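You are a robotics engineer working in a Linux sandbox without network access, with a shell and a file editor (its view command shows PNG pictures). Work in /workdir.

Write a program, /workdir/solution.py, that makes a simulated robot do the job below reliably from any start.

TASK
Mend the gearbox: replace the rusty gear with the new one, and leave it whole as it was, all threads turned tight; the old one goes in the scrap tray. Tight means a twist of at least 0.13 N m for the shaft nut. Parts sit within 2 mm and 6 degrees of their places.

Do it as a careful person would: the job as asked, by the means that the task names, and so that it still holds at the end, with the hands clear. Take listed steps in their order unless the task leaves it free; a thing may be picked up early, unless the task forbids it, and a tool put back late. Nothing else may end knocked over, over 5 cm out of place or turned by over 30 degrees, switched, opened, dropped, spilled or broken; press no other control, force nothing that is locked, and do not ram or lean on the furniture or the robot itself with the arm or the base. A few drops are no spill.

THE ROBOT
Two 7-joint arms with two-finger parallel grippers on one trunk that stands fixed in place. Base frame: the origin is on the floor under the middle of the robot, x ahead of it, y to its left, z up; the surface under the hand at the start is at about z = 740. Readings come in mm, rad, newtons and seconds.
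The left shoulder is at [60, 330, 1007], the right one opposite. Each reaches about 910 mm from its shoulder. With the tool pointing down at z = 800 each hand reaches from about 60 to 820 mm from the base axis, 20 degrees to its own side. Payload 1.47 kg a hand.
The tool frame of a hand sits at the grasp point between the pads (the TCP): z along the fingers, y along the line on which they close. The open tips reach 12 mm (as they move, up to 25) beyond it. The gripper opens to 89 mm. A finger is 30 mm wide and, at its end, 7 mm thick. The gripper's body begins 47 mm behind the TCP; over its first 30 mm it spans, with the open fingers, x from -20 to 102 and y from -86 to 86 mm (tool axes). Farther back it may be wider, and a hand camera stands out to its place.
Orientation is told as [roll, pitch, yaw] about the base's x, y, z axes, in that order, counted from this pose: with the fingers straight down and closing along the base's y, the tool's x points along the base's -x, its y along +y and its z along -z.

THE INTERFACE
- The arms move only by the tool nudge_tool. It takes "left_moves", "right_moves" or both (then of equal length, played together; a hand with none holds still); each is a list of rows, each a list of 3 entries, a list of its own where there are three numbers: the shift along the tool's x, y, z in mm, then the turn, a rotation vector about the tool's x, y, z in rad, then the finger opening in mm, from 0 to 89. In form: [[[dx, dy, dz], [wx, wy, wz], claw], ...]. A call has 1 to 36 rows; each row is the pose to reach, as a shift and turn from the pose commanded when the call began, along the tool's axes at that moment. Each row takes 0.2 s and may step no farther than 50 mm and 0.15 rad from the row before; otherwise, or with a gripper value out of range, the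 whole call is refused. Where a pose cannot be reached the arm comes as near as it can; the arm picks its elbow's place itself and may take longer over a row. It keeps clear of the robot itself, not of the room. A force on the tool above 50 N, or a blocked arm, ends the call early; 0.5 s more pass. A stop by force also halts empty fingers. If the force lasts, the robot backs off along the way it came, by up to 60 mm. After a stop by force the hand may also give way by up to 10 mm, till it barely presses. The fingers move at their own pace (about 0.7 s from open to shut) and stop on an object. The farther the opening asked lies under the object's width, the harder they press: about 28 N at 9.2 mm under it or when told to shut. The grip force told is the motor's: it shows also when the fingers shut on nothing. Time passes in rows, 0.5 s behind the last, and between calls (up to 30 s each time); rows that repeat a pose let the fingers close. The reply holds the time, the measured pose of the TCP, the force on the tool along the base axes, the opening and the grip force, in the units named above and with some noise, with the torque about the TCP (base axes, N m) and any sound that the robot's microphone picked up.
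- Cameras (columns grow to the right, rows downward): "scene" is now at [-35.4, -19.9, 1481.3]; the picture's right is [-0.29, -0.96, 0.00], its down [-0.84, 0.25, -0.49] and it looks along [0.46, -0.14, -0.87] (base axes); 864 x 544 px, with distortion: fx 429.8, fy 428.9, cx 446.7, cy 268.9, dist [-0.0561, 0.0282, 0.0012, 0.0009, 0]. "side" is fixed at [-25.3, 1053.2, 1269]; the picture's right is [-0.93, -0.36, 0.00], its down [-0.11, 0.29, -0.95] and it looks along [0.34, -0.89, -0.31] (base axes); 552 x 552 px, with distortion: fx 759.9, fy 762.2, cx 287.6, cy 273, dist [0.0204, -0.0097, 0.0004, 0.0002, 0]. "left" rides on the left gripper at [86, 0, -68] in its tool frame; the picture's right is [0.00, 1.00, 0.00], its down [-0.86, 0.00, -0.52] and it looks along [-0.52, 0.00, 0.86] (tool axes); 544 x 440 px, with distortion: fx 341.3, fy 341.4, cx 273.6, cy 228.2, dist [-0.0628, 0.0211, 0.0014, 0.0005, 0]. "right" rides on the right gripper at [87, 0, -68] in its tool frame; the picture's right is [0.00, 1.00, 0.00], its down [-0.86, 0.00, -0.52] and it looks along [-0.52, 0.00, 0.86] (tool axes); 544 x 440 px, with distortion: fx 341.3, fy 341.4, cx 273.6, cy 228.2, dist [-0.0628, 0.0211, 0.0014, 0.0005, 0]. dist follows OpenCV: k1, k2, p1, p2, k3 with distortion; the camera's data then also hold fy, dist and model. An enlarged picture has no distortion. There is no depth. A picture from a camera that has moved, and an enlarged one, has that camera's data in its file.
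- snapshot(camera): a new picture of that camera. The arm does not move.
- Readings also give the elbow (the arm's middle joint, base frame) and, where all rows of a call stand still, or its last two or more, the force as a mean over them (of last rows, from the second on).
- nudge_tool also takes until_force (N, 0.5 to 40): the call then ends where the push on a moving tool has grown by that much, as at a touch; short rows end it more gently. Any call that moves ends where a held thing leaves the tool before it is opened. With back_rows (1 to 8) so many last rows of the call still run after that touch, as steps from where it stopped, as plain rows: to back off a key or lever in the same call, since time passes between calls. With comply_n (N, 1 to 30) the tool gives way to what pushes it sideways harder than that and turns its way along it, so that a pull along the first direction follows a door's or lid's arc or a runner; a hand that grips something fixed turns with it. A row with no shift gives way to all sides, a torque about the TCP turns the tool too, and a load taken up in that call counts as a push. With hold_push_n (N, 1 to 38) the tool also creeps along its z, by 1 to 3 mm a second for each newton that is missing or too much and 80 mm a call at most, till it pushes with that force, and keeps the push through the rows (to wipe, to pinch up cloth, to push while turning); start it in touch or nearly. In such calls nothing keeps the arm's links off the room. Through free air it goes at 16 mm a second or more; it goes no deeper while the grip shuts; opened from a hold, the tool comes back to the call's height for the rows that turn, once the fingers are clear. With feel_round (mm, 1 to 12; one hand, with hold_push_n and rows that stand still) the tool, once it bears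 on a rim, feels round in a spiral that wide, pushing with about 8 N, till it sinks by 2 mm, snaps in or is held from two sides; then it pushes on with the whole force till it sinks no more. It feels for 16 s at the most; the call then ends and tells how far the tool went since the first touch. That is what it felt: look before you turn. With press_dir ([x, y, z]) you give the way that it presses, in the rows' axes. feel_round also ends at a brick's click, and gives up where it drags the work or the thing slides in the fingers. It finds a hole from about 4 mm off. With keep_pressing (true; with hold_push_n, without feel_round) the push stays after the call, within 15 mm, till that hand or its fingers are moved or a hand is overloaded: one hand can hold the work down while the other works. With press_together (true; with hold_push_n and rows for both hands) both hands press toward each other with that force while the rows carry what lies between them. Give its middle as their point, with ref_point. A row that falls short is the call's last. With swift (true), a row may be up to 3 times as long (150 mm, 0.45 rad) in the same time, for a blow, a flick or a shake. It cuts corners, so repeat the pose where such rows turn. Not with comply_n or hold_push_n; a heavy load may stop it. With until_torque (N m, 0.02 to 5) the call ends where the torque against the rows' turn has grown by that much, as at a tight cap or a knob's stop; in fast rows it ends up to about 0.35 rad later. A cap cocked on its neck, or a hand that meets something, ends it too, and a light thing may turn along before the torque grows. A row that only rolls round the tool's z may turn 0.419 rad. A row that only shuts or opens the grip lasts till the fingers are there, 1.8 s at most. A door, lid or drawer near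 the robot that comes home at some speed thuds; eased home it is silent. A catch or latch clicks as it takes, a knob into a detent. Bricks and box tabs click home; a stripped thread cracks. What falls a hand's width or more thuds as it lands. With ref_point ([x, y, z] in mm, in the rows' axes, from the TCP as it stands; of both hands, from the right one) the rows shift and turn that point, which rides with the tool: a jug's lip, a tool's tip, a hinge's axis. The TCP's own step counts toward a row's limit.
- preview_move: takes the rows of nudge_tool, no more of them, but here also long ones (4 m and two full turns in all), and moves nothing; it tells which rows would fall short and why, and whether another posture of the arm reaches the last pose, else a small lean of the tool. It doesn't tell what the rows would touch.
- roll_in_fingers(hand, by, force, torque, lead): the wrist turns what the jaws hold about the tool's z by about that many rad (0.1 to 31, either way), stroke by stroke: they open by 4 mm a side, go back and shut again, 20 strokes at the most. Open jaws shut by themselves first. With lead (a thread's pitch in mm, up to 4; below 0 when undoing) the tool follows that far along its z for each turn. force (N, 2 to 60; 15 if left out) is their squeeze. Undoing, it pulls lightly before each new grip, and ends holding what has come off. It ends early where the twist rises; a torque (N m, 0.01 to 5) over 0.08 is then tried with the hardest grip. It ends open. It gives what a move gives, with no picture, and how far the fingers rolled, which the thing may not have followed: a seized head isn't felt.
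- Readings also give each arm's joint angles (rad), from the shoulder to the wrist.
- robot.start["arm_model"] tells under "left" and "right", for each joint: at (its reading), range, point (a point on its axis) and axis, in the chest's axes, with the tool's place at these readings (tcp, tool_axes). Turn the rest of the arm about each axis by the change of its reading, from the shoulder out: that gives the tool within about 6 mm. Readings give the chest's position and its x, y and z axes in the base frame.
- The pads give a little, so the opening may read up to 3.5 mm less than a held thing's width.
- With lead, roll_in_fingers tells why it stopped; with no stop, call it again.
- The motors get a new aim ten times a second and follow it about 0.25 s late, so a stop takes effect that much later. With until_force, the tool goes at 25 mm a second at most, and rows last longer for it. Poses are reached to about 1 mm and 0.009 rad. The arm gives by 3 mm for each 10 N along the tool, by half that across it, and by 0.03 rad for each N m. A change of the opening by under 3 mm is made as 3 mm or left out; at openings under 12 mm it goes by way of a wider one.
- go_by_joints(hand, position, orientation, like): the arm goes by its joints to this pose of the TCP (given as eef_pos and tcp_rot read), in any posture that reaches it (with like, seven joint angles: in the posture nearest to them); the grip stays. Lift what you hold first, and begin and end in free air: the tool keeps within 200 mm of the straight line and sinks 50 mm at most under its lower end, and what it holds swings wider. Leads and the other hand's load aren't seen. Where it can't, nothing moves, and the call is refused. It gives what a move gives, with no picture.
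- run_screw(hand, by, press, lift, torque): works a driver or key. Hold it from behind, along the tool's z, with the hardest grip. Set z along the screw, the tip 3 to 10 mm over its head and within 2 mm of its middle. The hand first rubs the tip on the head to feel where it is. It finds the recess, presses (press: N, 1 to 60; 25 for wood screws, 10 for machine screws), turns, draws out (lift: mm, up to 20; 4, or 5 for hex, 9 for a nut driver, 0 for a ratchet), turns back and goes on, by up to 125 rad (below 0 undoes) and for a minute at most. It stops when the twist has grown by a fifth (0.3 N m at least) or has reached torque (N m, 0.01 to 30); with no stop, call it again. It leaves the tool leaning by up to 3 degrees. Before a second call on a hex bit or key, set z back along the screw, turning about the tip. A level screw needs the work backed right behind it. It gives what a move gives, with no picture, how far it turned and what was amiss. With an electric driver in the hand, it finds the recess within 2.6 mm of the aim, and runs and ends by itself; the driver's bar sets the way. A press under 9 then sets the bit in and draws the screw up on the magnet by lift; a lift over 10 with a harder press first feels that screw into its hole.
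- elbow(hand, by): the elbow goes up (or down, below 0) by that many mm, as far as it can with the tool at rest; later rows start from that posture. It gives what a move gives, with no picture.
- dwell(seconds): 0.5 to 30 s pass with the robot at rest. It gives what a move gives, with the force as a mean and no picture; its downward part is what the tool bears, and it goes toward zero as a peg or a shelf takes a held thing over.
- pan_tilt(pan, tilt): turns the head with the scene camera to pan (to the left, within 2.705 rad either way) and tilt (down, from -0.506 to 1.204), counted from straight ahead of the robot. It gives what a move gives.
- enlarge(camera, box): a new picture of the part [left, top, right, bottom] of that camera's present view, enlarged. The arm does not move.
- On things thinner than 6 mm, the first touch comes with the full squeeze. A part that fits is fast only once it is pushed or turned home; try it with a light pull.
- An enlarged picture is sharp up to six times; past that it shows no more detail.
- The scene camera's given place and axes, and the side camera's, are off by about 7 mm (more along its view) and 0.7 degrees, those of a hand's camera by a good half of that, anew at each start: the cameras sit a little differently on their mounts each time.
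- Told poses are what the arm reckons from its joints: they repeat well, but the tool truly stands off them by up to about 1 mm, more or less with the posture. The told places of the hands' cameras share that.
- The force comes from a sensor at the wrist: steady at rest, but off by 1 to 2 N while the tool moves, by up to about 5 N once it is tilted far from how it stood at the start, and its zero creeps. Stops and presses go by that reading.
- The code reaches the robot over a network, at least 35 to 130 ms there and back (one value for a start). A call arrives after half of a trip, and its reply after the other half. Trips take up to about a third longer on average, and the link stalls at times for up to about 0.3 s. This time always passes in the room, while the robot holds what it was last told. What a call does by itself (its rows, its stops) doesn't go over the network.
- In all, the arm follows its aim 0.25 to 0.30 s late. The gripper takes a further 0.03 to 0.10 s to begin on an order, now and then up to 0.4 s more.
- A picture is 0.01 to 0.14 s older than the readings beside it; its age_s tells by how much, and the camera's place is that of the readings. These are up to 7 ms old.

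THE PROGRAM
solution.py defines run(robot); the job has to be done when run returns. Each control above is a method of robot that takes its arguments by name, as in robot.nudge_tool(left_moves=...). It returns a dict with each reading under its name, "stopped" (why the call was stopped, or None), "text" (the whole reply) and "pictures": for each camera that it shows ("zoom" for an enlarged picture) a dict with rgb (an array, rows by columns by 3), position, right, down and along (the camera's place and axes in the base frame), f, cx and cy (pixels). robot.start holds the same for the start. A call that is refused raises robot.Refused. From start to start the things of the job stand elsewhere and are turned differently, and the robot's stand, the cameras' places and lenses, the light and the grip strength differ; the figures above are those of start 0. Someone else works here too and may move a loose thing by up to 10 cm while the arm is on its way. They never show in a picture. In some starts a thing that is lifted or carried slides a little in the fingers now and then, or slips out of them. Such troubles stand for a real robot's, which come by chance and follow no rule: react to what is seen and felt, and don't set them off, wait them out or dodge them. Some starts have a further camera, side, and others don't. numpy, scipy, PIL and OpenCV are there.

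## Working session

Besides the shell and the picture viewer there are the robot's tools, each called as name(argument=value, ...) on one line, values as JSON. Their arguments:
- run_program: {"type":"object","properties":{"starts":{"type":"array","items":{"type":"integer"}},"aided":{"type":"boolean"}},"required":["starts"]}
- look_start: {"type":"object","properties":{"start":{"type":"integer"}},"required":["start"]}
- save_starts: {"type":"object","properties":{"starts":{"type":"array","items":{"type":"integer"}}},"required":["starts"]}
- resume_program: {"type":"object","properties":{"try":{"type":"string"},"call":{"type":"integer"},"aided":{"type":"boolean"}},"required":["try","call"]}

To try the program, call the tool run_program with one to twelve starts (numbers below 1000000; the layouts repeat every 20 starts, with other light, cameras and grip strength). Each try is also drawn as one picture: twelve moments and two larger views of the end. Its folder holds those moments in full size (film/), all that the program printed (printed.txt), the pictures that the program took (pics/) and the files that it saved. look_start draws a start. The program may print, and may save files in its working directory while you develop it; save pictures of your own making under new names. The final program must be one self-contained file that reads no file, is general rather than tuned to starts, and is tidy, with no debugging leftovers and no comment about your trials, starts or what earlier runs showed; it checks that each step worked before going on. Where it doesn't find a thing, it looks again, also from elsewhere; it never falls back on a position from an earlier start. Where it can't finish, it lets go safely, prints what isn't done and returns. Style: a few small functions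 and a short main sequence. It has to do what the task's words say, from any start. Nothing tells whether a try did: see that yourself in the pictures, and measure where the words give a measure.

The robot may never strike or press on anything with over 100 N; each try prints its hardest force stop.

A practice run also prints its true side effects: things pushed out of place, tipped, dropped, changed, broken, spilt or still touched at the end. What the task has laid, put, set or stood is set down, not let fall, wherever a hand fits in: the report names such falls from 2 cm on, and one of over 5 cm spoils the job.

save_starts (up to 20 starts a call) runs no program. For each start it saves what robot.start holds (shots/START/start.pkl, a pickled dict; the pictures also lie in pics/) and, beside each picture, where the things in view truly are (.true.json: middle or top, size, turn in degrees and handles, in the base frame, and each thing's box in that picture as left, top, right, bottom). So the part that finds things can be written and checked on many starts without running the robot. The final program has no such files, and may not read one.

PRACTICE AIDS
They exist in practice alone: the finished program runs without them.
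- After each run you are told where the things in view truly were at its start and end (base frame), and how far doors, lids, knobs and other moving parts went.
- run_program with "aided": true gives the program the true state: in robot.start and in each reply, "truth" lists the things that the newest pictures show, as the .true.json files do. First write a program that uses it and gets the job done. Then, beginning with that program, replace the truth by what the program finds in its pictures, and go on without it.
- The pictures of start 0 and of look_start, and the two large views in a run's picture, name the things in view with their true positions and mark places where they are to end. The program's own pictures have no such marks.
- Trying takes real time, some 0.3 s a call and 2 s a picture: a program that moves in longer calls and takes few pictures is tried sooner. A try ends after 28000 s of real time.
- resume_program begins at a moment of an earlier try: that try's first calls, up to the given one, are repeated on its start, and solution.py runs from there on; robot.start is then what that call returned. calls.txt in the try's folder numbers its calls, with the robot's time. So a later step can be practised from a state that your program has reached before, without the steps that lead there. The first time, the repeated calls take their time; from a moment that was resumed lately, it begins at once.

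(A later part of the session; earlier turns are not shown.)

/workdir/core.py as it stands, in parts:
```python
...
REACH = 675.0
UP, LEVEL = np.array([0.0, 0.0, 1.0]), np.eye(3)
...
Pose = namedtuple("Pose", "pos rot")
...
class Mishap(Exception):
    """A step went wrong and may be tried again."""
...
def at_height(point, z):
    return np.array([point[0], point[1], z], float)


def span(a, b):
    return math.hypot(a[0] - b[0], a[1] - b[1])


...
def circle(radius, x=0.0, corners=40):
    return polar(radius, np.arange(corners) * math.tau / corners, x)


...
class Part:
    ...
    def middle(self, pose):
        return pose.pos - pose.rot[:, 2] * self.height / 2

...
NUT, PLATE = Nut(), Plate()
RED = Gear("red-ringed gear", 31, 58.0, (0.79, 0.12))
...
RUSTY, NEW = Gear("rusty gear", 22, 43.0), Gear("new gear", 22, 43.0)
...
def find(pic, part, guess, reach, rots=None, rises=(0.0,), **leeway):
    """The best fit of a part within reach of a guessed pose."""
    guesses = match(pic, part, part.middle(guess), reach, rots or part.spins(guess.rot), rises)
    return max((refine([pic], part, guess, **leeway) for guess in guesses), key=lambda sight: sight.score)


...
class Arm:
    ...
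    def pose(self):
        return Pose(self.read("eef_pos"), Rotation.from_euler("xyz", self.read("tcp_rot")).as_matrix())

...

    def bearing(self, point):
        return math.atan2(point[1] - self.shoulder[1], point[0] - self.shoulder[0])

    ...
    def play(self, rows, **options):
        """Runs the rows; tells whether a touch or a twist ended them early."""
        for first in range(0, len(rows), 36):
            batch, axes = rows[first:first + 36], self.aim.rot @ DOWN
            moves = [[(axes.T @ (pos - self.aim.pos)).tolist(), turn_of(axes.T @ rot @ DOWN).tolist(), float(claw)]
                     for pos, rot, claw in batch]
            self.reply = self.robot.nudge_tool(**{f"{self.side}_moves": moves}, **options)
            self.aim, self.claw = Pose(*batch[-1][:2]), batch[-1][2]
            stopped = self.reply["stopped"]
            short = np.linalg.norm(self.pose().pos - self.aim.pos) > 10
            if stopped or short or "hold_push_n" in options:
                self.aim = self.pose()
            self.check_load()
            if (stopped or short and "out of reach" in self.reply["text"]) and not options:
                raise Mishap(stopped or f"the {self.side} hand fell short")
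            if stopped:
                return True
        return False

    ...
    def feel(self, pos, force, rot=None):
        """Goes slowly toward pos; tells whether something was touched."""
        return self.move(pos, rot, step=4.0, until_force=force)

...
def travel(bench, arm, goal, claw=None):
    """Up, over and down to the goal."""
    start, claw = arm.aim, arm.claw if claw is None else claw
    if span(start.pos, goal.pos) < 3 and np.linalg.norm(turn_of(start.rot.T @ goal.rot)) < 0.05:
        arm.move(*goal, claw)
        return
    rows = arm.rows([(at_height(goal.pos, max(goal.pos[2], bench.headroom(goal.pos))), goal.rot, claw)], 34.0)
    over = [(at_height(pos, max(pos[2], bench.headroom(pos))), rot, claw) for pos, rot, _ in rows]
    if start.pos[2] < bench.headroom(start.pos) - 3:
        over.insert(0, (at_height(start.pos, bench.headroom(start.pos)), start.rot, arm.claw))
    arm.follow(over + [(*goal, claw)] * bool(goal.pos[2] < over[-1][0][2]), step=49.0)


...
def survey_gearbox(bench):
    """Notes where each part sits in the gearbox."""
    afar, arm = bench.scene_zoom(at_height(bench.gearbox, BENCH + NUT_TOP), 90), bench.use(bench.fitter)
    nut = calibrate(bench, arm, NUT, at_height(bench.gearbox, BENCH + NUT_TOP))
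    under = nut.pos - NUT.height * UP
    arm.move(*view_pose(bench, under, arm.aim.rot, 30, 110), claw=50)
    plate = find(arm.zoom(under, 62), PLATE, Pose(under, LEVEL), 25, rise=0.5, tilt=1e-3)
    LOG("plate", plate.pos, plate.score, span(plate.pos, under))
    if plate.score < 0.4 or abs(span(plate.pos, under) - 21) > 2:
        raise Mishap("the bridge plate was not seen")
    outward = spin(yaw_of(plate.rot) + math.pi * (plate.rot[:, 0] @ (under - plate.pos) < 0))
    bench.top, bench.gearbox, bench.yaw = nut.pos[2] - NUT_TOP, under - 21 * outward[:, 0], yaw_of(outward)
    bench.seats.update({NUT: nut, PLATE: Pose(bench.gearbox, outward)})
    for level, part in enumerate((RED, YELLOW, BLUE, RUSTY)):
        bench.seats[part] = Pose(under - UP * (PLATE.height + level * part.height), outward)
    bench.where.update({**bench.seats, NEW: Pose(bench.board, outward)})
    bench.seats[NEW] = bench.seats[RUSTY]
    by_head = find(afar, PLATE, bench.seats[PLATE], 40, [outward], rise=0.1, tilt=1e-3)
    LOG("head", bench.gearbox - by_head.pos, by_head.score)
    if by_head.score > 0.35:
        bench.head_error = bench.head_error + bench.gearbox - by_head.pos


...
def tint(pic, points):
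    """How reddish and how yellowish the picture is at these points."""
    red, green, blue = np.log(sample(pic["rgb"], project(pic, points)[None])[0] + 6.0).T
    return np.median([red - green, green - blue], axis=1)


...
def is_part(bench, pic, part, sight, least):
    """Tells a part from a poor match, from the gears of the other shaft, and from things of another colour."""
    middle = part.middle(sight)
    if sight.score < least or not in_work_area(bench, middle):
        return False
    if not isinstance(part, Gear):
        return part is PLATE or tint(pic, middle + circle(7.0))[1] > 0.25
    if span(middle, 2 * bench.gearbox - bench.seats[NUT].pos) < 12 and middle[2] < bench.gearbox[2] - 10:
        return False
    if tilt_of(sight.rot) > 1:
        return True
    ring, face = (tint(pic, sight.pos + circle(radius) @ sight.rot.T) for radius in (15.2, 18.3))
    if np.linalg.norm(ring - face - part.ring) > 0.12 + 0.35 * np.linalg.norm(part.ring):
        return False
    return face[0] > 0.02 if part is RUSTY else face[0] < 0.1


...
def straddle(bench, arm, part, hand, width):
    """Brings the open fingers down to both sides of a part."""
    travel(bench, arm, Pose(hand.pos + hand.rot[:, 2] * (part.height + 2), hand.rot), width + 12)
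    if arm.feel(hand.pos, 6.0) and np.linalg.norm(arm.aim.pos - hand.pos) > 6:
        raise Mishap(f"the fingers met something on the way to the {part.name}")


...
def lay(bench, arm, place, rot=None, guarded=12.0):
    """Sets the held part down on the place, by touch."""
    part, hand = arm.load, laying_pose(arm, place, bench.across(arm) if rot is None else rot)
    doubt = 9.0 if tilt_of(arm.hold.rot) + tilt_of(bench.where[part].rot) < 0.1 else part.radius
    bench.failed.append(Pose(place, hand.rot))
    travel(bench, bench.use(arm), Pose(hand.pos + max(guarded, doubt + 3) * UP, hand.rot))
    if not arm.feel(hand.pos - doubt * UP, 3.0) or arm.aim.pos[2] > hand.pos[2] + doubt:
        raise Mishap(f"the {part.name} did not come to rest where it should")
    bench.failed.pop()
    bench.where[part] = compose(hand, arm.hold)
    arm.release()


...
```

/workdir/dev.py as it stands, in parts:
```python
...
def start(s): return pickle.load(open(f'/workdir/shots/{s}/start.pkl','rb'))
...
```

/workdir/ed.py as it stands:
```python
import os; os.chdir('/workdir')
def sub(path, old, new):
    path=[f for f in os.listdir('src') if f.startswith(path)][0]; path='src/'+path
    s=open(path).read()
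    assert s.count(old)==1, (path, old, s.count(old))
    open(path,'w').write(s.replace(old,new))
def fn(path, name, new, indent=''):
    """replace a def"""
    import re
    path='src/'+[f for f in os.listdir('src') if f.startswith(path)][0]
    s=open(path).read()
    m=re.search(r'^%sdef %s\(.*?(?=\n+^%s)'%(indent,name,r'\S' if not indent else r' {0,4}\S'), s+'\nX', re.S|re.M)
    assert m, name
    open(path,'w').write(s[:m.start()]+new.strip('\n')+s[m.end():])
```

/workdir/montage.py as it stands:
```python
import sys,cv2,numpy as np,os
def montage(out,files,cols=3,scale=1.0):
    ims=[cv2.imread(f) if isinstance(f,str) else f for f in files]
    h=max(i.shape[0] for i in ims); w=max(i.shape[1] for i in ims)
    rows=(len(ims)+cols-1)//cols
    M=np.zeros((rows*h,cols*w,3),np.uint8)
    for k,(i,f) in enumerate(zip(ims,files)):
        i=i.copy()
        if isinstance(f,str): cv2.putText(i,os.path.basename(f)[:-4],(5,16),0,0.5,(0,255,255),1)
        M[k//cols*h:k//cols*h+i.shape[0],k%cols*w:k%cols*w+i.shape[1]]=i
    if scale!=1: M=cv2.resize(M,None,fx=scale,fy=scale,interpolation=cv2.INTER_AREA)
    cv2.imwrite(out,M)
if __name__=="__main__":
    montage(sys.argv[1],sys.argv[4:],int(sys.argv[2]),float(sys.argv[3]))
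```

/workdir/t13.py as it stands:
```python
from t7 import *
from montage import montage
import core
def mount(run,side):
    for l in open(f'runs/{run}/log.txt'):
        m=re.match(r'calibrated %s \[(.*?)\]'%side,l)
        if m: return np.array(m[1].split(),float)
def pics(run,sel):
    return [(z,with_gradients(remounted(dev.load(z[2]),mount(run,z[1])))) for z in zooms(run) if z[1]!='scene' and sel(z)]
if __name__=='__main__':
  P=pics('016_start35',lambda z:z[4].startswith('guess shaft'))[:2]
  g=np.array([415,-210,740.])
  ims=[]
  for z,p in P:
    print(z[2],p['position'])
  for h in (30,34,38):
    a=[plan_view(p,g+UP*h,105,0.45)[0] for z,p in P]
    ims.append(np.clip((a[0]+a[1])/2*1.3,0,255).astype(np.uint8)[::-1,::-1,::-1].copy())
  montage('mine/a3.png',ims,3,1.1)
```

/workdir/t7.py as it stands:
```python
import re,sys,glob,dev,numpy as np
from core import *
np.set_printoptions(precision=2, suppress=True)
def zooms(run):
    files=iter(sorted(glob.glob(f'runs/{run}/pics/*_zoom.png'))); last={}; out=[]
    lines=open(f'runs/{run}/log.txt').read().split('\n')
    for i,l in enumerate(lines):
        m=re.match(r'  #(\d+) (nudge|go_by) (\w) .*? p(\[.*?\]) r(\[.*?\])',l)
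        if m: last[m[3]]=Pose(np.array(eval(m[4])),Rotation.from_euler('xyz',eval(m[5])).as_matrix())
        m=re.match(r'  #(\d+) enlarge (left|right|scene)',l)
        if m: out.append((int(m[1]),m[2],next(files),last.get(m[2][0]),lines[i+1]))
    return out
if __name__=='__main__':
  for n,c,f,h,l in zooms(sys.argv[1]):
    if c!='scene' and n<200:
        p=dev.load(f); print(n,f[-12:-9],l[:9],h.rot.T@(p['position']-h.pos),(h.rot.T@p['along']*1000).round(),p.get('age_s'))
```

run_program(starts=[40,41,42,45,46,47,49,51,54,56,57,59], aided=true)

```text
start 40: the program ran to its end; ended at 227 s after 138 calls; force stops 0; side effects: none; picture: runs/018_start40/film.png
truly, at the start (base frame, mm): new gear middle [369.0, 278.0, 766.0], turned -90.0 degrees; blue-ringed gear middle [415.0, -131.0, 799.0], turned -90.0 degrees; yellow-ringed gear middle [415.0, -131.0, 812.0], turned -90.0 degrees; red-ringed gear middle [415.0, -131.0, 825.0], turned -90.0 degrees; bridge plate middle [415.0, -110.0, 836.0], turned -90.0 degrees; shaft nut middle [415.0, -131.0, 848.0], turned -90.0 degrees; rusty gear middle [415.0, -131.0, 786.0], turned -90.0 degrees; scrap tray top [299.0, -418.0, 744.0], turned -89.0 degrees; gearbox case middle [415.0, -110.0, 796.0], turned -90.0 degrees; spare gear board middle [329.0, 198.0, 752.0], turned -90.0 degrees; yellow wiping cloth middle [544.0, 191.0, 756.0], its own corners [[503.0, 228.0, 741.0], [589.0, 198.0, 741.0], [486.0, 136.0, 766.0], [437.0, 230.0, 742.0]], 32% lying open; scrap tray middle [299.0, -418.0, 757.0], turned -89.0 degrees; gearbox leaflet middle [712.0, -89.0, 873.0], turned -95.0 degrees
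truly, at the end (base frame, mm): new gear middle [369.0, 278.0, 766.0], turned -90.0 degrees; blue-ringed gear middle [356.0, 114.0, 758.0], turned -90.0 degrees; yellow-ringed gear middle [286.0, -175.0, 746.0], turned -90.0 degrees; red-ringed gear middle [355.0, -271.0, 746.0], turned -90.0 degrees; bridge plate middle [279.0, -42.0, 744.0], turned -90.0 degrees; shaft nut middle [303.0, -108.0, 747.0], turned 60.0 degrees; rusty gear middle [298.0, -417.0, 750.0], turned -134.0 degrees; scrap tray top [299.0, -418.0, 744.0], turned -89.0 degrees; spare gear board middle [329.0, 198.0, 752.0], turned -90.0 degrees; white wiping cloth middle [528.0, 421.0, 763.0], its own corners [[542.0, 331.0, 741.0], [554.0, 415.0, 741.0], [535.0, 505.0, 741.0], [524.0, 348.0, 749.0]], 18% lying open; yellow wiping cloth middle [544.0, 191.0, 756.0], its own corners [[503.0, 228.0, 741.0], [589.0, 198.0, 741.0], [486.0, 136.0, 766.0], [437.0, 230.0, 742.0]], 32% lying open
Setback: the right hand fell short
Setback: the right hand fell short
Setback: the right hand fell short
Setback: the right hand fell short
Setback: the right hand fell short
Setback: the right hand fell short
Setback: the right hand fell short
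Setback: the right hand fell short
Giving up: too many setbacks. Not done: fit the new gear, fit the blue-ringed gear, fit the yellow-ringed gear, fit the red-ringed gear, fit the bridge plate, tighten the nut, take the hands away.
Setback: the right hand fell short
Setback: the right hand fell short
Setback: the right hand fell short
Setback: the right hand fell short
Setback: the right hand fell short
Setback: the right hand fell short
Setback: the right hand fell short
Setback: the right hand fell short
The hands could not be taken away.

start 41: the program ran to its end; ended at 478 s after 276 calls; force stops 0; side effects: none; picture: runs/018_start41/film.png
truly, at the start (base frame, mm): new gear middle [560.0, 341.0, 766.0], turned -94.0 degrees; blue-ringed gear middle [615.0, -31.0, 799.0], turned -90.0 degrees; yellow-ringed gear middle [615.0, -31.0, 812.0], turned -90.0 degrees; red-ringed gear middle [615.0, -31.0, 825.0], turned -90.0 degrees; bridge plate middle [615.0, -10.0, 836.0], turned -90.0 degrees; shaft nut middle [615.0, -31.0, 848.0], turned -90.0 degrees; rusty gear middle [615.0, -31.0, 786.0], turned -90.0 degrees; scrap tray top [540.0, -293.0, 744.0], turned -67.0 degrees; scrap tray middle [540.0, -293.0, 757.0], turned -67.0 degrees; spare gear board middle [514.0, 264.0, 752.0], turned -94.0 degrees
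truly, at the end (base frame, mm): new gear middle [615.0, -31.0, 786.0], turned -91.0 degrees; blue-ringed gear middle [615.0, -31.0, 799.0], turned -91.0 degrees; yellow-ringed gear middle [615.0, -31.0, 812.0], turned -91.0 degrees; red-ringed gear middle [615.0, -31.0, 825.0], turned -90.0 degrees; bridge plate middle [615.0, -11.0, 836.0], turned -91.0 degrees; shaft nut middle [615.0, -31.0, 848.0], turned 125.0 degrees; rusty gear middle [542.0, -294.0, 750.0], turned -112.0 degrees; scrap tray top [540.0, -293.0, 744.0], turned -67.0 degrees

start 42: the program ran to its end; ended at 464 s after 272 calls; force stops 0; side effects: none; picture: runs/018_start42/film.png
truly, at the start (base frame, mm): new gear middle [524.0, 339.0, 766.0], turned -93.0 degrees; blue-ringed gear middle [565.0, -81.0, 799.0], turned -90.0 degrees; yellow-ringed gear middle [565.0, -81.0, 812.0], turned -90.0 degrees; red-ringed gear middle [565.0, -81.0, 825.0], turned -90.0 degrees; bridge plate middle [565.0, -60.0, 836.0], turned -90.0 degrees; shaft nut middle [565.0, -81.0, 848.0], turned -90.0 degrees; rusty gear middle [565.0, -81.0, 786.0], turned -90.0 degrees; scrap tray top [480.0, -338.0, 744.0], turned -106.0 degrees; spare gear board middle [480.0, 261.0, 752.0], turned -93.0 degrees; scrap tray middle [480.0, -338.0, 757.0], turned -106.0 degrees; gearbox case middle [565.0, -60.0, 796.0], turned -90.0 degrees; yellow wiping cloth middle [694.0, 241.0, 756.0], its own corners [[653.0, 278.0, 741.0], [739.0, 248.0, 741.0], [636.0, 186.0, 766.0], [587.0, 280.0, 742.0]], 32% lying open
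truly, at the end (base frame, mm): new gear middle [565.0, -81.0, 786.0], turned -90.0 degrees; blue-ringed gear middle [565.0, -81.0, 799.0], turned -90.0 degrees; yellow-ringed gear middle [565.0, -81.0, 812.0], turned -90.0 degrees; red-ringed gear middle [565.0, -81.0, 825.0], turned -90.0 degrees; bridge plate middle [565.0, -60.0, 836.0], turned -90.0 degrees; shaft nut middle [565.0, -81.0, 848.0], turned 119.0 degrees; rusty gear middle [482.0, -338.0, 750.0], turned -152.0 degrees; scrap tray top [480.0, -338.0, 744.0], turned -106.0 degrees; scrap tray middle [480.0, -338.0, 757.0], turned -106.0 degrees

start 45: the program ran to its end; ended at 422 s after 237 calls; force stops 0; side effects: none; picture: runs/018_start45/film.png
truly, at the start (base frame, mm): new gear middle [395.0, 452.0, 766.0], turned -90.0 degrees; blue-ringed gear middle [465.0, 69.0, 799.0], turned -90.0 degrees; yellow-ringed gear middle [465.0, 69.0, 812.0], turned -90.0 degrees; red-ringed gear middle [465.0, 69.0, 825.0], turned -90.0 degrees; bridge plate middle [465.0, 90.0, 836.0], turned -90.0 degrees; shaft nut middle [465.0, 69.0, 848.0], turned -90.0 degrees; rusty gear middle [465.0, 69.0, 786.0], turned -90.0 degrees; scrap tray top [373.0, -216.0, 744.0], turned -72.0 degrees; gearbox case middle [465.0, 90.0, 796.0], turned -90.0 degrees; scrap tray middle [373.0, -216.0, 757.0], turned -72.0 degrees; spare gear board middle [355.0, 372.0, 752.0], turned -90.0 degrees; yellow wiping cloth middle [594.0, 391.0, 756.0], its own corners [[553.0, 428.0, 741.0], [639.0, 398.0, 741.0], [536.0, 336.0, 766.0], [487.0, 430.0, 742.0]], 32% lying open; gearbox leaflet middle [752.0, 108.0, 873.0], turned -86.0 degrees
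truly, at the end (base frame, mm): new gear middle [465.0, 69.0, 786.0], turned -90.0 degrees; blue-ringed gear middle [465.0, 69.0, 799.0], turned -90.0 degrees; yellow-ringed gear middle [465.0, 69.0, 812.0], turned -90.0 degrees; red-ringed gear middle [465.0, 70.0, 825.0], turned -90.0 degrees; bridge plate middle [465.0, 90.0, 836.0], turned -91.0 degrees; shaft nut middle [465.0, 69.0, 848.0], turned 120.0 degrees; rusty gear middle [376.0, -217.0, 750.0], turned -28.0 degrees; scrap tray top [373.0, -216.0, 744.0], turned -72.0 degrees; spare gear board middle [355.0, 372.0, 752.0], turned -90.0 degrees

start 46: the program ran to its end; ended at 422 s after 255 calls; force stops 0; side effects: none; picture: runs/018_start46/film.png
truly, at the start (base frame, mm): new gear middle [420.0, 384.0, 766.0], turned -89.0 degrees; blue-ringed gear middle [465.0, 19.0, 799.0], turned -90.0 degrees; yellow-ringed gear middle [465.0, 19.0, 812.0], turned -90.0 degrees; red-ringed gear middle [465.0, 19.0, 825.0], turned -90.0 degrees; bridge plate middle [465.0, 40.0, 836.0], turned -90.0 degrees; shaft nut middle [465.0, 19.0, 848.0], turned -90.0 degrees; rusty gear middle [465.0, 19.0, 786.0], turned -90.0 degrees; scrap tray top [364.0, -239.0, 744.0], turned -111.0 degrees; spare gear board middle [381.0, 304.0, 752.0], turned -89.0 degrees; gearbox case middle [465.0, 40.0, 796.0], turned -90.0 degrees; yellow wiping cloth middle [594.0, 341.0, 756.0], its own corners [[554.0, 378.0, 741.0], [640.0, 348.0, 741.0], [536.0, 286.0, 766.0], [487.0, 380.0, 742.0]], 32% lying open; scrap tray middle [364.0, -239.0, 757.0], turned -111.0 degrees
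truly, at the end (base frame, mm): new gear middle [465.0, 19.0, 786.0], turned -94.0 degrees; blue-ringed gear middle [465.0, 19.0, 799.0], turned -90.0 degrees; yellow-ringed gear middle [465.0, 19.0, 812.0], turned -90.0 degrees; red-ringed gear middle [465.0, 19.0, 825.0], turned -90.0 degrees; bridge plate middle [465.0, 41.0, 836.0], turned -90.0 degrees; shaft nut middle [465.0, 19.0, 848.0], turned 114.0 degrees; rusty gear middle [365.0, -239.0, 750.0], turned -66.0 degrees; scrap tray top [364.0, -239.0, 744.0], turned -111.0 degrees; spare gear board middle [381.0, 304.0, 752.0], turned -89.0 degrees; scrap tray middle [364.0, -239.0, 757.0], turned -111.0 degrees
Setback: the yellow-ringed gear has left the fingers

start 47: the program ran to its end; ended at 494 s after 275 calls; force stops 0; side effects: none; picture: runs/018_start47/film.png
truly, at the start (base frame, mm): new gear middle [599.0, 329.0, 766.0], turned -90.0 degrees; blue-ringed gear middle [665.0, -81.0, 799.0], turned -90.0 degrees; yellow-ringed gear middle [665.0, -81.0, 812.0], turned -90.0 degrees; red-ringed gear middle [665.0, -81.0, 825.0], turned -90.0 degrees; bridge plate middle [665.0, -60.0, 836.0], turned -90.0 degrees; shaft nut middle [665.0, -81.0, 848.0], turned -90.0 degrees; rusty gear middle [665.0, -81.0, 786.0], turned -90.0 degrees; scrap tray top [555.0, -332.0, 744.0], turned -74.0 degrees; spare gear board middle [559.0, 249.0, 752.0], turned -90.0 degrees; gearbox case middle [665.0, -60.0, 796.0], turned -90.0 degrees
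truly, at the end (base frame, mm): new gear middle [665.0, -81.0, 786.0], turned -93.0 degrees; blue-ringed gear middle [665.0, -81.0, 799.0], turned -90.0 degrees; yellow-ringed gear middle [665.0, -81.0, 812.0], turned -90.0 degrees; red-ringed gear middle [665.0, -81.0, 825.0], turned -88.0 degrees; bridge plate middle [666.0, -60.0, 836.0], turned -90.0 degrees; shaft nut middle [665.0, -81.0, 848.0], turned 114.0 degrees; rusty gear middle [556.0, -332.0, 750.0], turned -123.0 degrees; scrap tray top [555.0, -332.0, 744.0], turned -74.0 degrees

start 49: the program ran to its end; ended at 493 s after 299 calls; force stops 0; side effects: none; picture: runs/018_start49/film.png
truly, at the start (base frame, mm): new gear middle [403.0, 289.0, 766.0], turned -84.0 degrees; blue-ringed gear middle [465.0, -81.0, 799.0], turned -90.0 degrees; yellow-ringed gear middle [465.0, -81.0, 812.0], turned -90.0 degrees; red-ringed gear middle [465.0, -81.0, 825.0], turned -90.0 degrees; bridge plate middle [465.0, -60.0, 836.0], turned -90.0 degrees; shaft nut middle [465.0, -81.0, 848.0], turned -90.0 degrees; rusty gear middle [465.0, -81.0, 786.0], turned -90.0 degrees; scrap tray top [346.0, -311.0, 744.0], turned -94.0 degrees; scrap tray middle [346.0, -311.0, 757.0], turned -94.0 degrees; spare gear board middle [372.0, 206.0, 752.0], turned -84.0 degrees; gearbox case middle [465.0, -60.0, 796.0], turned -90.0 degrees; cloth tote middle [700.0, -435.0, 786.0], turned -90.0 degrees; gearbox leaflet middle [725.0, -50.0, 873.0], turned -90.0 degrees; yellow wiping cloth middle [594.0, 241.0, 756.0], its own corners [[553.0, 278.0, 741.0], [639.0, 248.0, 741.0], [536.0, 186.0, 766.0], [487.0, 280.0, 742.0]], 32% lying open
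truly, at the end (base frame, mm): new gear middle [465.0, -81.0, 786.0], turned -90.0 degrees; blue-ringed gear middle [465.0, -81.0, 799.0], turned -90.0 degrees; yellow-ringed gear middle [465.0, -81.0, 812.0], turned -90.0 degrees; red-ringed gear middle [465.0, -81.0, 825.0], turned -78.0 degrees; bridge plate middle [465.0, -60.0, 836.0], turned -91.0 degrees; shaft nut middle [465.0, -81.0, 848.0], turned 125.0 degrees; rusty gear middle [347.0, -309.0, 750.0], turned -142.0 degrees; scrap tray top [346.0, -311.0, 744.0], turned -94.0 degrees; scrap tray middle [346.0, -311.0, 757.0], turned -94.0 degrees
Setback: the blue-ringed gear has left the fingers
Setback: the fingers did not close on the red-ringed gear

start 51: the program ran to its end; ended at 462 s after 269 calls; force stops 0; side effects: none; picture: runs/018_start51/film.png
truly, at the start (base frame, mm): new gear middle [357.0, 251.0, 766.0], turned -92.0 degrees; blue-ringed gear middle [415.0, -131.0, 799.0], turned -90.0 degrees; yellow-ringed gear middle [415.0, -131.0, 812.0], turned -90.0 degrees; red-ringed gear middle [415.0, -131.0, 825.0], turned -90.0 degrees; bridge plate middle [415.0, -110.0, 836.0], turned -90.0 degrees; shaft nut middle [415.0, -131.0, 848.0], turned -90.0 degrees; rusty gear middle [415.0, -131.0, 786.0], turned -90.0 degrees; scrap tray top [334.0, -364.0, 744.0], turned -64.0 degrees; scrap tray middle [334.0, -364.0, 757.0], turned -64.0 degrees; gearbox case middle [415.0, -110.0, 796.0], turned -90.0 degrees; spare gear board middle [314.0, 173.0, 752.0], turned -92.0 degrees; cloth tote middle [650.0, -485.0, 786.0], turned -90.0 degrees; yellow wiping cloth middle [544.0, 191.0, 756.0], its own corners [[503.0, 228.0, 741.0], [589.0, 198.0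, 741.0], [486.0, 136.0, 766.0], [437.0, 230.0, 742.0]], 32% lying open; gearbox leaflet middle [680.0, -98.0, 873.0], turned -90.0 degrees
truly, at the end (base frame, mm): new gear middle [415.0, -131.0, 786.0], turned -90.0 degrees; blue-ringed gear middle [415.0, -131.0, 799.0], turned -90.0 degrees; yellow-ringed gear middle [415.0, -131.0, 812.0], turned -90.0 degrees; red-ringed gear middle [415.0, -131.0, 825.0], turned -90.0 degrees; bridge plate middle [416.0, -110.0, 836.0], turned -90.0 degrees; shaft nut middle [415.0, -131.0, 848.0], turned 64.0 degrees; rusty gear middle [337.0, -362.0, 750.0], turned -108.0 degrees; scrap tray top [334.0, -364.0, 744.0], turned -64.0 degrees; scrap tray middle [334.0, -364.0, 757.0], turned -64.0 degrees; white wiping cloth middle [528.0, 421.0, 763.0], its own corners [[542.0, 331.0, 741.0], [554.0, 415.0, 741.0], [535.0, 505.0, 741.0], [524.0, 348.0, 749.0]], 18% lying open
Setback: the blue-ringed gear has left the fingers
Setback: the shaft nut has left the fingers

start 54: the program ran to its end; ended at 426 s after 249 calls; force stops 0; side effects: none; picture: runs/018_start54/film.png
truly, at the start (base frame, mm): new gear middle [413.0, 543.0, 766.0], turned -86.0 degrees; blue-ringed gear middle [465.0, 119.0, 799.0], turned -90.0 degrees; yellow-ringed gear middle [465.0, 119.0, 812.0], turned -90.0 degrees; red-ringed gear middle [465.0, 119.0, 825.0], turned -90.0 degrees; bridge plate middle [465.0, 140.0, 836.0], turned -90.0 degrees; shaft nut middle [465.0, 119.0, 848.0], turned -90.0 degrees; rusty gear middle [465.0, 119.0, 786.0], turned -90.0 degrees; scrap tray top [378.0, -176.0, 744.0], turned -85.0 degrees; scrap tray middle [378.0, -176.0, 757.0], turned -85.0 degrees; gearbox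 case middle [465.0, 140.0, 796.0], turned -90.0 degrees; spare gear board middle [379.0, 460.0, 752.0], turned -86.0 degrees
truly, at the end (base frame, mm): new gear middle [465.0, 119.0, 786.0], turned -90.0 degrees; blue-ringed gear middle [465.0, 119.0, 799.0], turned -90.0 degrees; yellow-ringed gear middle [465.0, 119.0, 812.0], turned -104.0 degrees; red-ringed gear middle [465.0, 119.0, 825.0], turned -91.0 degrees; bridge plate middle [465.0, 141.0, 836.0], turned -91.0 degrees; shaft nut middle [465.0, 119.0, 848.0], turned 126.0 degrees; rusty gear middle [379.0, -177.0, 750.0], turned -40.0 degrees; scrap tray top [378.0, -176.0, 744.0], turned -85.0 degrees; spare gear board middle [379.0, 460.0, 752.0], turned -86.0 degrees
Setback: the yellow-ringed gear has left the fingers

start 56: the program ran to its end; ended at 421 s after 238 calls; force stops 0; side effects: none; picture: runs/018_start56/film.png
truly, at the start (base frame, mm): new gear middle [354.0, 268.0, 766.0], turned -89.0 degrees; blue-ringed gear middle [415.0, -131.0, 799.0], turned -90.0 degrees; yellow-ringed gear middle [415.0, -131.0, 812.0], turned -90.0 degrees; red-ringed gear middle [415.0, -131.0, 825.0], turned -90.0 degrees; bridge plate middle [415.0, -110.0, 836.0], turned -90.0 degrees; shaft nut middle [415.0, -131.0, 848.0], turned -90.0 degrees; rusty gear middle [415.0, -131.0, 786.0], turned -90.0 degrees; scrap tray top [304.0, -402.0, 744.0], turned -96.0 degrees; gearbox case middle [415.0, -110.0, 796.0], turned -90.0 degrees; spare gear board middle [316.0, 187.0, 752.0], turned -89.0 degrees; yellow wiping cloth middle [544.0, 191.0, 756.0], its own corners [[503.0, 228.0, 741.0], [589.0, 198.0, 741.0], [486.0, 136.0, 766.0], [437.0, 230.0, 742.0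]], 32% lying open; gearbox leaflet middle [716.0, -96.0, 873.0], turned -91.0 degrees; scrap tray middle [304.0, -402.0, 757.0], turned -96.0 degrees
truly, at the end (base frame, mm): new gear middle [415.0, -131.0, 786.0], turned -90.0 degrees; blue-ringed gear middle [415.0, -131.0, 799.0], turned -90.0 degrees; yellow-ringed gear middle [415.0, -131.0, 812.0], turned -90.0 degrees; red-ringed gear middle [415.0, -131.0, 825.0], turned -90.0 degrees; bridge plate middle [416.0, -110.0, 836.0], turned -90.0 degrees; shaft nut middle [415.0, -131.0, 848.0], turned 125.0 degrees; rusty gear middle [305.0, -400.0, 750.0], turned -140.0 degrees; scrap tray top [304.0, -402.0, 744.0], turned -96.0 degrees; scrap tray middle [304.0, -402.0, 757.0], turned -96.0 degrees; white wiping cloth middle [528.0, 421.0, 763.0], its own corners [[542.0, 331.0, 741.0], [554.0, 415.0, 741.0], [535.0, 505.0, 741.0], [524.0, 348.0, 749.0]], 18% lying open

start 57: the program ran to its end; ended at 551 s after 285 calls; force stops 0; side effects: none; picture: runs/018_start57/film.png
truly, at the start (base frame, mm): new gear middle [411.0, 214.0, 766.0], turned -90.0 degrees; blue-ringed gear middle [465.0, -181.0, 799.0], turned -90.0 degrees; yellow-ringed gear middle [465.0, -181.0, 812.0], turned -90.0 degrees; red-ringed gear middle [465.0, -181.0, 825.0], turned -90.0 degrees; bridge plate middle [465.0, -160.0, 836.0], turned -90.0 degrees; shaft nut middle [465.0, -181.0, 848.0], turned -90.0 degrees; rusty gear middle [465.0, -181.0, 786.0], turned -90.0 degrees; scrap tray top [371.0, -376.0, 744.0], turned -108.0 degrees; spare gear board middle [371.0, 134.0, 752.0], turned -90.0 degrees; yellow wiping cloth middle [594.0, 141.0, 756.0], its own corners [[553.0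, 178.0, 741.0], [639.0, 148.0, 741.0], [536.0, 86.0, 766.0], [487.0, 180.0, 742.0]], 32% lying open; gearbox case middle [465.0, -160.0, 796.0], turned -90.0 degrees; scrap tray middle [371.0, -376.0, 757.0], turned -108.0 degrees
truly, at the end (base frame, mm): new gear middle [411.0, 214.0, 766.0], turned -90.0 degrees; blue-ringed gear middle [465.0, -181.0, 799.0], turned -90.0 degrees; yellow-ringed gear middle [465.0, -181.0, 812.0], turned -90.0 degrees; red-ringed gear middle [465.0, -181.0, 825.0], turned -90.0 degrees; bridge plate middle [325.0, -88.0, 744.0], turned -90.0 degrees; shaft nut middle [350.0, -158.0, 747.0], turned 60.0 degrees; rusty gear middle [465.0, -181.0, 787.0], turned -90.0 degrees; scrap tray top [371.0, -376.0, 744.0], turned -108.0 degrees; scrap tray middle [371.0, -376.0, 757.0], turned -108.0 degrees
Setback: the red-ringed gear was not found
Setback: the red-ringed gear was not found
Setback: the red-ringed gear was not found
Setback: the red-ringed gear was not found
Setback: the red-ringed gear was not found
Setback: the red-ringed gear was not found
Setback: the red-ringed gear was not found
Setback: the red-ringed gear was not found
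Giving up: too many setbacks. Not done: lay the red-ringed gear aside, lay the yellow-ringed gear aside, lay the blue-ringed gear aside, put the rusty gear in the scrap tray, fit the new gear, fit the blue-ringed gear, fit the yellow-ringed gear, fit the red-ringed gear, fit the bridge plate, tighten the nut, take the hands away.

start 59: the program ran to its end; ended at 500 s after 306 calls; force stops 0; side effects: none; picture: runs/018_start59/film.png
truly, at the start (base frame, mm): new gear middle [576.0, 288.0, 766.0], turned -89.0 degrees; blue-ringed gear middle [615.0, -81.0, 799.0], turned -90.0 degrees; yellow-ringed gear middle [615.0, -81.0, 812.0], turned -90.0 degrees; red-ringed gear middle [615.0, -81.0, 825.0], turned -90.0 degrees; bridge plate middle [615.0, -60.0, 836.0], turned -90.0 degrees; shaft nut middle [615.0, -81.0, 848.0], turned -90.0 degrees; rusty gear middle [615.0, -81.0, 786.0], turned -90.0 degrees; scrap tray top [560.0, -319.0, 744.0], turned -97.0 degrees; spare gear board middle [537.0, 207.0, 752.0], turned -89.0 degrees; gearbox case middle [615.0, -60.0, 796.0], turned -90.0 degrees; yellow wiping cloth middle [744.0, 241.0, 756.0], its own corners [[704.0, 278.0, 741.0], [790.0, 248.0, 741.0], [686.0, 186.0, 766.0], [637.0, 280.0, 742.0]], 32% lying open
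truly, at the end (base frame, mm): new gear middle [615.0, -81.0, 786.0], turned -90.0 degrees; blue-ringed gear middle [615.0, -81.0, 799.0], turned -90.0 degrees; yellow-ringed gear middle [615.0, -81.0, 812.0], turned -90.0 degrees; red-ringed gear middle [615.0, -81.0, 825.0], turned -90.0 degrees; bridge plate middle [615.0, -60.0, 836.0], turned -90.0 degrees; shaft nut middle [615.0, -81.0, 848.0], turned 59.0 degrees; rusty gear middle [562.0, -317.0, 750.0], turned -142.0 degrees; scrap tray top [560.0, -319.0, 744.0], turned -97.0 degrees
Setback: the shaft nut has left the fingers
Setback: the fingers did not close on the new gear
```

```bash
cd /workdir; ./rep 018 | grep -v "fell short\|not found"; n=$(grep -n "fell short" runs/018_start40/log.txt | head -1 | cut -d: -f1); ./lg 018_start40 | sed -n "$((n-12)),$((n+3))p" | cut -c1-420 | grep -v "dwell\|enlarge\|snapshot"; ./lg 018_start57 | grep "look red" | head -3
```

```text
== 018_start40 STEP fit the new gear
== 018_start41 STEP take the hands away
== 018_start42 STEP take the hands away
== 018_start45 STEP take the hands away
== 018_start46 STEP take the hands away
  SLIP yellow-ringed gear -> rel 0 -21 72 tilt 0 guesses 2 line 134
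== 018_start47 STEP take the hands away
     gap2 [-0.104  1.775 -1.542] 251
== 018_start49 STEP take the hands away
  SLIP blue-ringed gear -> rel -170 4 6 tilt 0 guesses 1 line 263
     MISHAP the fingers did not close on the red-ringed gear 334
== 018_start51 STEP take the hands away
  SLIP blue-ringed gear -> rel -137 205 18 tilt 0 guesses 1 line 221
  SLIP shaft nut -> rel -108 -11 11 tilt 96 guesses 0 line 340
== 018_start54 STEP take the hands away
  SLIP yellow-ringed gear -> rel -62 -158 6 tilt 0 guesses 0 line 137
     gap2 [-0.296 -0.381 -0.286] 297
== 018_start56 STEP take the hands away
== 018_start57 STEP lay the red-ringed gear aside
== 018_start59 STEP take the hands away
  SLIP shaft nut -> rel -58 -6 21 tilt 0 guesses 1 line 85
     MISHAP the fingers did not close on the new gear 263
look rusty gear [ 298.987 -417.204  751.963] -133.9 0.0 0.78 [0.22 0.19]
  #117 nudge r 5  t202.4 p[314.1,-401.9,985.4] r[-0.002,-0.004,-2.327] F[-0.2,-0.1,-0.1] T[0.01,-0.05,-0.01] o57.1 j7 -1.018 
tray (array([ 299.717, -417.397,  775.   ]), 89.99999999999999, np.float64(0.8666666666666667))
STEP fit the new gear
  #120 nudge r 19  t208.0 p[339.5,219.7,852.1] r[-0.004,0.0,-1.571] F[0.2,0.1,0.4] T[-0.02,-0.01,-0.01] o57.1 j7 -0.225 
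look new gear [350.706 284.235 761.813] -84.5 0.0 0.09 [0.03 0.16]
  #123 nudge r 5  t211.0 p[340.2,300.9,966.6] r[-0.004,0.0,-1.573] F[0.0,0.2,-0.4] T[-0.03,0.0,-0.03] o88.8 j7 -0.335  right hand out of reach, approached as far as the arm can: row 5 (row 5: the arm is stretched; short by 16.0 mm and 0.0 rad)
MISHAP the right hand fell short
  #124 nudge r 2  t212.0 p[338.4,300.5,971.6] r[-0.002,0.002,-1.573] F[-0.2,0.2,0.0] T[-0.04,-0.02,-0.01] o88.8 j7 -0.337  right hand out of reach, approached as far as the arm can: row 2 (row 2: the arm is stretched; short by 20.0 mm and 0.0 rad)
MISHAP the right hand fell short
  #125 nudge r 2  t213.2 p[338.0,299.7,974.7] r[-0.002,0.002,-1.573] F[-0.1,0.2,-0.3] T[-0.04,-0.02,-0.01] o88.8 j7 -0.335  right hand out of reach, approached as far as the arm can: row 2 (row 2: the arm is stretched; short by 22.0 mm and 0.0 rad)
look red-ringed gear [ 464.521 -180.794  825.395] -89.9 0.0 0.89 [0.24 0.07]
look red-ringed gear [ 464.502 -181.033  825.285] -89.8 0.0 0.88 [0.24 0.07]
look red-ringed gear [ 464.524 -180.734  825.231] -89.9 0.0 0.9 [0.25 0.07]
```

```bash
cd /workdir && for s in 40 41 42 45 46 47 49 51 54 56 57 59; do echo $s $(grep -h "^spotted" runs/018_start$s/log.txt | sed 's/\.[0-9]*//g; s/  */ /g') $(grep -h "^head" runs/018_start$s/log.txt| cut -c1-36) $(grep -m1 -h "TRUE new" runs/018_start$s/log.txt|cut -d' ' -f10-11) $(grep -m1 -h "TRUE bridge" runs/018_start$s/log.txt|cut -d' ' -f10-11) $(grep -m1 -h "^look new" runs/018_start$s/log.txt| sed 's/\[[^]]*\]//'|cut -c14-); done; ./sl 018_start49 324,334; ./sl 018_start59 250,263;  ./sl 018_start47 238,253
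```

```text
40 spotted [340 270 773] [ 288 -406 775] 0 [ 395 -105 754] head [17.8 -5.565 0.013] 0.484848 [369.0, 278.0, [415.0, -110.0, -84.5 0.0 0.09 [0.03 0.16]
41 spotted [542 317 773 ] [ 524 -307 775 ] 0 [610 -30 754] head [ 8.586 17.961 -0.015] 0.767676 [560.0, 341.0, [615.0, -10.0, -86.2 0.0 0.12 [0.04 0.16]
42 spotted [542 350 773 ] [ 481 -334 775 ] 0 [595 -60 754] head [-19.574 -1.163 -0.008] 0.545 [524.0, 339.0, [565.0, -60.0, -92.4 0.0 0.92 [-0.11 -0.07]
45 spotted [400 462 773 ] [ 376 -206 775 ] 0 [480 100 754] head [-10.198 -8.014 -0.009] 0.458 [395.0, 452.0, [465.0, 90.0, -90.0 0.0 0.96 [-0.04 -0.05]
46 spotted [437 390 773 ] [ 379 -235 775 ] 0 [495 45 754] head [-25.194 -3.444 -0.006] 0.623 [420.0, 384.0, [465.0, 40.0, -89.3 0.0 0.9 [-0.08 -0.06]
47 spotted [587 337 773 ] [ 543 -321 775 ] 0 [660 -50 754] head [ 4.676 -7.028 -0.009] 0.419191 [599.0, 329.0, [665.0, -60.0, -89.7 0.0 0.97 [-0.07 -0.07]
49 spotted [392 275 773 ] [ 329 -315 775 ] 0 [460 -70 754] head [ 9.056 11.132 -0.013] 0.762626 [403.0, 289.0, [465.0, -60.0, -83.8 0.0 0.94 [-0.02 -0.01]
51 spotted [355 262 773 ] [ 336 -344 775 ] 0 [ 425 -100 754] head [ -4.953 -12.807 -0.016] 0.666 [357.0, 251.0, [415.0, -110.0, -76.1 0.0 0.99 [-0.07 -0.02]
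54 spotted [410 537 773 ] [ 372 -182 775 ] 0 [470 135 754] head [-2.263 4.826 -0.013] 0.606622 [413.0, 543.0, [465.0, 140.0, -85.7 0.0 0.93 [-0.01 -0.01]
56 spotted [347 257 773 ] [ 306 -408 775 ] 0 [ 425 -120 754] head [-3.845 9.726 -0.015] 0.518850 [354.0, 268.0, [415.0, -110.0, -88.7 0.0 0.99 [-0.06 -0.03]
57 spotted [402 202 773 ] [ 366 -384 775 ] 0 [ 470 -170 754] head [-1.593 9.182 -0.008] 0.485428 [411.0, 214.0, [465.0, -160.0,
59 spotted [575 275 773] [ 557 -320 775 ] 0 [615 -70 754] head [-6.498 7.771 0.004] 0.727436 [576.0, 288.0, [615.0, -60.0, -88.7 0.0 0.9 [-0.04 -0.04]
STEP fit the red
look red [329.119 4.476 746.666] -89.9 0.0 1.0 [ 0.04 -0.02]
plan 0.3 back 0.3 yaw -90 tilt 0 dip 0 [ -0. -0. -16.235]
 TRUE red [297.0, -34.0, 747.0] -84.0 1
 #218 nudge r 4 {'force': 6.0} t348.6 p[328.8,4.3,762.5] r[0.0,0.002,-1.571] F[0.2,1.0,0.4] o71.6 j7 -1.363 
 TRUE red [278.0, -55.0, 746.0] -81.0 0
 #167 nudge l 6 {'force': 3.0} t269.4 p[428.9,16.3,769.3] r[0.002,0.009,1.569] F[-0.3,0.7,0.8] o42.8 j7 -0.658 row 5 force
 TRUE new gear [429.0, 17.0, 747.0] -90.0 0
 #170 go_by l 0 t274.6 p[299.3,480.3,1119.8] r[-0.004,-0.002,1.576] F[0.3,0.4,0.2] o54.4 j7 -2.117 
look new gear [426.692 17.071 745.847] -90.0 0.0 1.0 [-0.05 -0.03]
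 TRUE new gear [420.0, -48.0, 746.0] -90.0 0
 #175 nudge r 4 {'force': 6.0} t283.6 p[427.0,17.5,767.5] r[0.0,0.0,-1.571] F[-0.5,0.0,0.4] o54.4 j7 -0.396 
 TRUE new gear [420.0, -50.0, 746.0] -90.0 0
 TRUE new gear [665.0, -81.0, 874.0] -90.0 0
hold new gear [ -0.97 0.077 -14.494] [-0.596 0.669 0.401] [ 0.3 -0.6 0.1] 0.71
 TRUE new gear [665.0, -83.0, 842.0] -90.0 0
 #164 nudge r 19 {'force': 5.0} t283.7 p[665.9,-80.8,829.4] r[-0.003,0.001,-1.569] F[0.8,3.4,-1.7] o42.8 j7 -0.923 row 14 force
 TRUE new gear [665.0, -81.0, 806.0] -90.0 0
gap [ 0.096 0.875 20.458]
 #165 nudge r 7 {'force': 5.0} t285.0 p[665.4,-80.8,823.8] r[0.002,0.005,-1.573] F[1.6,4.1,-1.8] o42.8 j7 -0.918 row 4 force
 TRUE new gear [665.0, -81.0, 801.0] -90.0 1
gap [-0.404 0.875 14.858]
 TRUE new gear [665.0, -81.0, 787.0] -93.0 0
gap2 [-0.104 1.775 -1.542]
```

```bash
cd /workdir && python3 - <<'E'
from ed import *
sub('f','''    bench.where.update({**bench.seats, NEW: Pose(bench.board, outward)})
    bench.seats[NEW] = bench.seats[RUSTY]
''','')
sub('f','''        bench.head_error = bench.head_error + bench.gearbox - by_head.pos
''','''        bench.head_error = bench.gearbox - by_head.pos
        bench.board, bench.tray = bench.board + bench.head_error, Pose(bench.tray.pos + bench.head_error, bench.tray.rot)
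    bench.where.update({**bench.seats, NEW: Pose(bench.board, outward)})
    bench.seats[NEW] = bench.seats[RUSTY]
''')
sub('f','''    start, claw = arm.aim, arm.claw if claw is None else claw
''','''    start, goal, claw = arm.aim, Pose(arm.within_reach(goal.pos), goal.rot), arm.claw if claw is None else claw
''')
sub('e','''    def bearing(self''','''    def within_reach(self, point):
        """The point, drawn toward the shoulder if it would stretch the arm."""
        axis = at_height(self.shoulder, point[2])
        return axis + (point - axis) * min(1.0, (REACH + 10) / span(point, axis))

    def bearing(self''')
sub('e','''            short = np.linalg.norm(self.pose().pos - self.aim.pos) > 10
''','''            short = np.linalg.norm(self.pose().pos - self.aim.pos) > 10 and "out of reach" in self.reply["text"]
''')
sub('e','''            if (stopped or short and "out of reach" in self.reply["text"]) and not options:
                raise Mishap(stopped or f"the {self.side} hand fell short")
            if stopped:
                return True
''','''            if stopped and not options:
                raise Mishap(stopped)
            if stopped or short:
                return bool(stopped)
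''')
sub('g','''    if arm.feel(hand.pos, 6.0) and np.linalg.norm(arm.aim.pos - hand.pos) > 6:
        raise Mishap(f"the fingers met something on the way to the {part.name}")''','''    arm.feel(hand.pos, 6.0)
    if np.linalg.norm(arm.aim.pos - hand.pos) > 6:
        raise Mishap(f"the fingers did not get round the {part.name}")''')
sub('g','''    if not arm.feel(hand.pos - doubt * UP, 3.0) or arm.aim.pos[2] > hand.pos[2] + doubt:''','''    if not arm.feel(hand.pos - doubt * UP, 3.0) or np.linalg.norm(arm.aim.pos - hand.pos) > doubt:''')
sub('g','''    if span(middle, 2 * bench.gearbox - bench.seats[NUT].pos) < 12 and middle[2] < bench.gearbox[2] - 10:
        return False
''','''    if span(middle, 2 * bench.gearbox - bench.seats[NUT].pos) < 12 and middle[2] < bench.gearbox[2] - 10:
        return False
    if part is NEW and span(middle, bench.where[RUSTY].pos) < 15:
        return False
''')
sub('g','return face[0] > 0.02 if part is RUSTY else face[0] < 0.1','return face[0] > 0.02 if part is RUSTY else face[0] < 0.2 or part is not NEW')
E
./mk; python3 - <<'E'
from t13 import *
for z,p in pics('018_start57',lambda z:z[4].startswith('look red'))[:1]:
    s=find(p,RED,Pose(np.array([465,-181,831.5]),LEVEL),20,None,(-6,0,6))
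    print([ (r,tint(p,s.pos+circle(r))) for r in (11,15.2,18.3,22)])
E
grep -h "^look new" runs/018*/log.txt | sed 's/.*\] .* \([01]\.[0-9]*\) \[/\1 /' | awk '$1>0.6{print $2}' | sort -n | sed -n '1p;$p';  grep -h "^look rusty" runs/018*/log.txt | sed 's/.*\] .* \([01]\.[0-9]*\) \[/\1 /' | awk '$1>0.4{print $1"/"$2}' | sort -n | tr '\n' ' '
```

```text
[(11, array([0.24, 0.07])), (15.2, array([1.01, 0.2 ])), (18.3, array([0.24, 0.07])), (22, array([0.24, 0.07]))]
-0.11
0.03
0.58/0.23 0.66/0.26 0.66/0.28 0.68/0.32 0.69/0.2 0.69/0.24 0.69/0.24 0.69/0.25 0.69/0.28 0.7/0.25 0.7/0.26 0.7/0.36 0.71/0.26 0.72/0.27 0.72/0.37 0.74/0.28 0.74/0.33 0.76/0.25 0.78/0.22 0.78/0.27 0.85/0.26 0.85/0.31 
```

```bash
cd /workdir && for r in runs/018*; do echo -n "${r: -2} "; for p in "shaft" "bridge" red yellow blue rusty; do echo -n "$(grep -m1 -h "^look $p" $r/log.txt | sed 's/.*\[/[/') "; done; echo; done; python3 - <<'E'
from t13 import *
out=[]
for i in range(20):
    s=dev.start(i)
    for c in ('scene','left','right'):
        r,g,b=np.log(cv2.GaussianBlur(s['pictures'][c]['rgb'].astype(np.float32),(0,0),2)+6).transpose(2,0,1)
        w,y=r-g,g-b; m=w<np.percentile(w,5)+0.07
        out.append((np.median(w[m]),np.median(y[m])))
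out=np.array(out); out=out[out[:,0]<-.12];print(len(out),np.sort(out[:,0]).round(2),np.sort(out[:,1]).round(2))
E
python3 montage.py mine/a3.png 2 0.8 $(python3 -c "
from t7 import *
print([z[2] for z in zooms('018_start57') if z[4].startswith('look red')][0],[z[2] for z in zooms('018_start56') if z[4].startswith('look red')][0])")
```

```text
40 [0.04 0.49] [-0.12 -0.09] [-0.13 -0.13] [-0.13 -0.13] [-0.14 -0.13] [0.2  0.17] 
41 [0.07 0.51] [-0.09 -0.09] [-0.1  -0.13] [-0.1  -0.13] [-0.1  -0.13] [0.24 0.18] 
42 [0.07 0.53] [-0.09 -0.05] [-0.09 -0.08] [-0.1  -0.08] [-0.1  -0.08] [0.23 0.22] 
45 [0.12 0.49] [-0.04 -0.06] [-0.05 -0.09] [-0.05 -0.09] [-0.05 -0.09] [0.28 0.22] 
46 [0.08 0.5 ] [-0.08 -0.06] [-0.09 -0.09] [-0.09 -0.09] [-0.09 -0.09] [0.25 0.21] 
47 [0.07 0.51] [-0.09 -0.07] [-0.09 -0.11] [-0.1  -0.11] [-0.1  -0.11] [0.24 0.19] 
49 [0.18 0.62] [0.03 0.02] [ 0.02 -0.02] [ 0.02 -0.01] [ 0.01 -0.02] [0.36 0.3 ] 
51 [0.09 0.56] [-0.07 -0.03] [-0.08 -0.07] [-0.08 -0.07] [-0.09 -0.07] [0.25 0.23] 
54 [0.15 0.55] [-0.02 -0.01] [-0.02 -0.04] [-0.02 -0.05] [-0.02 -0.05] [0.32 0.26] 
56 [0.09 0.57] [-0.07 -0.04] [-0.08 -0.07] [-0.08 -0.07] [-0.08 -0.07] [0.26 0.23] 
57 [0.42 0.72] [0.25 0.11] [0.24 0.07]    
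59 [0.1  0.56] [-0.06 -0.04] [-0.06 -0.07] [-0.07 -0.07] [-0.07 -0.07] [0.26 0.24] 
60 [-0.44 -0.44 -0.42 -0.41 -0.39 -0.39 -0.38 -0.38 -0.38 -0.38 -0.37 -0.36
 -0.36 -0.35 -0.35 -0.35 -0.35 -0.35 -0.35 -0.35 -0.34 -0.34 -0.34 -0.34
 -0.34 -0.34 -0.33 -0.33 -0.33 -0.33 -0.33 -0.32 -0.32 -0.32 -0.32 -0.32
 -0.32 -0.32 -0.32 -0.32 -0.31 -0.31 -0.31 -0.31 -0.31 -0.31 -0.3  -0.3
 -0.3  -0.3  -0.3  -0.3  -0.29 -0.29 -0.29 -0.29 -0.28 -0.28 -0.28 -0.26] [0.02 0.03 0.03 0.03 0.03 0.03 0.04 0.06 0.06 0.07 0.07 0.08 0.08 0.08
 0.08 0.08 0.08 0.08 0.08 0.09 0.09 0.09 0.09 0.09 0.1  0.1  0.1  0.1
 0.1  0.1  0.1  0.11 0.11 0.11 0.11 0.12 0.12 0.12 0.12 0.12 0.12 0.12
 0.12 0.12 0.12 0.13 0.13 0.13 0.13 0.13 0.13 0.13 0.13 0.13 0.14 0.14
 0.14 0.15 0.15 0.16]
```

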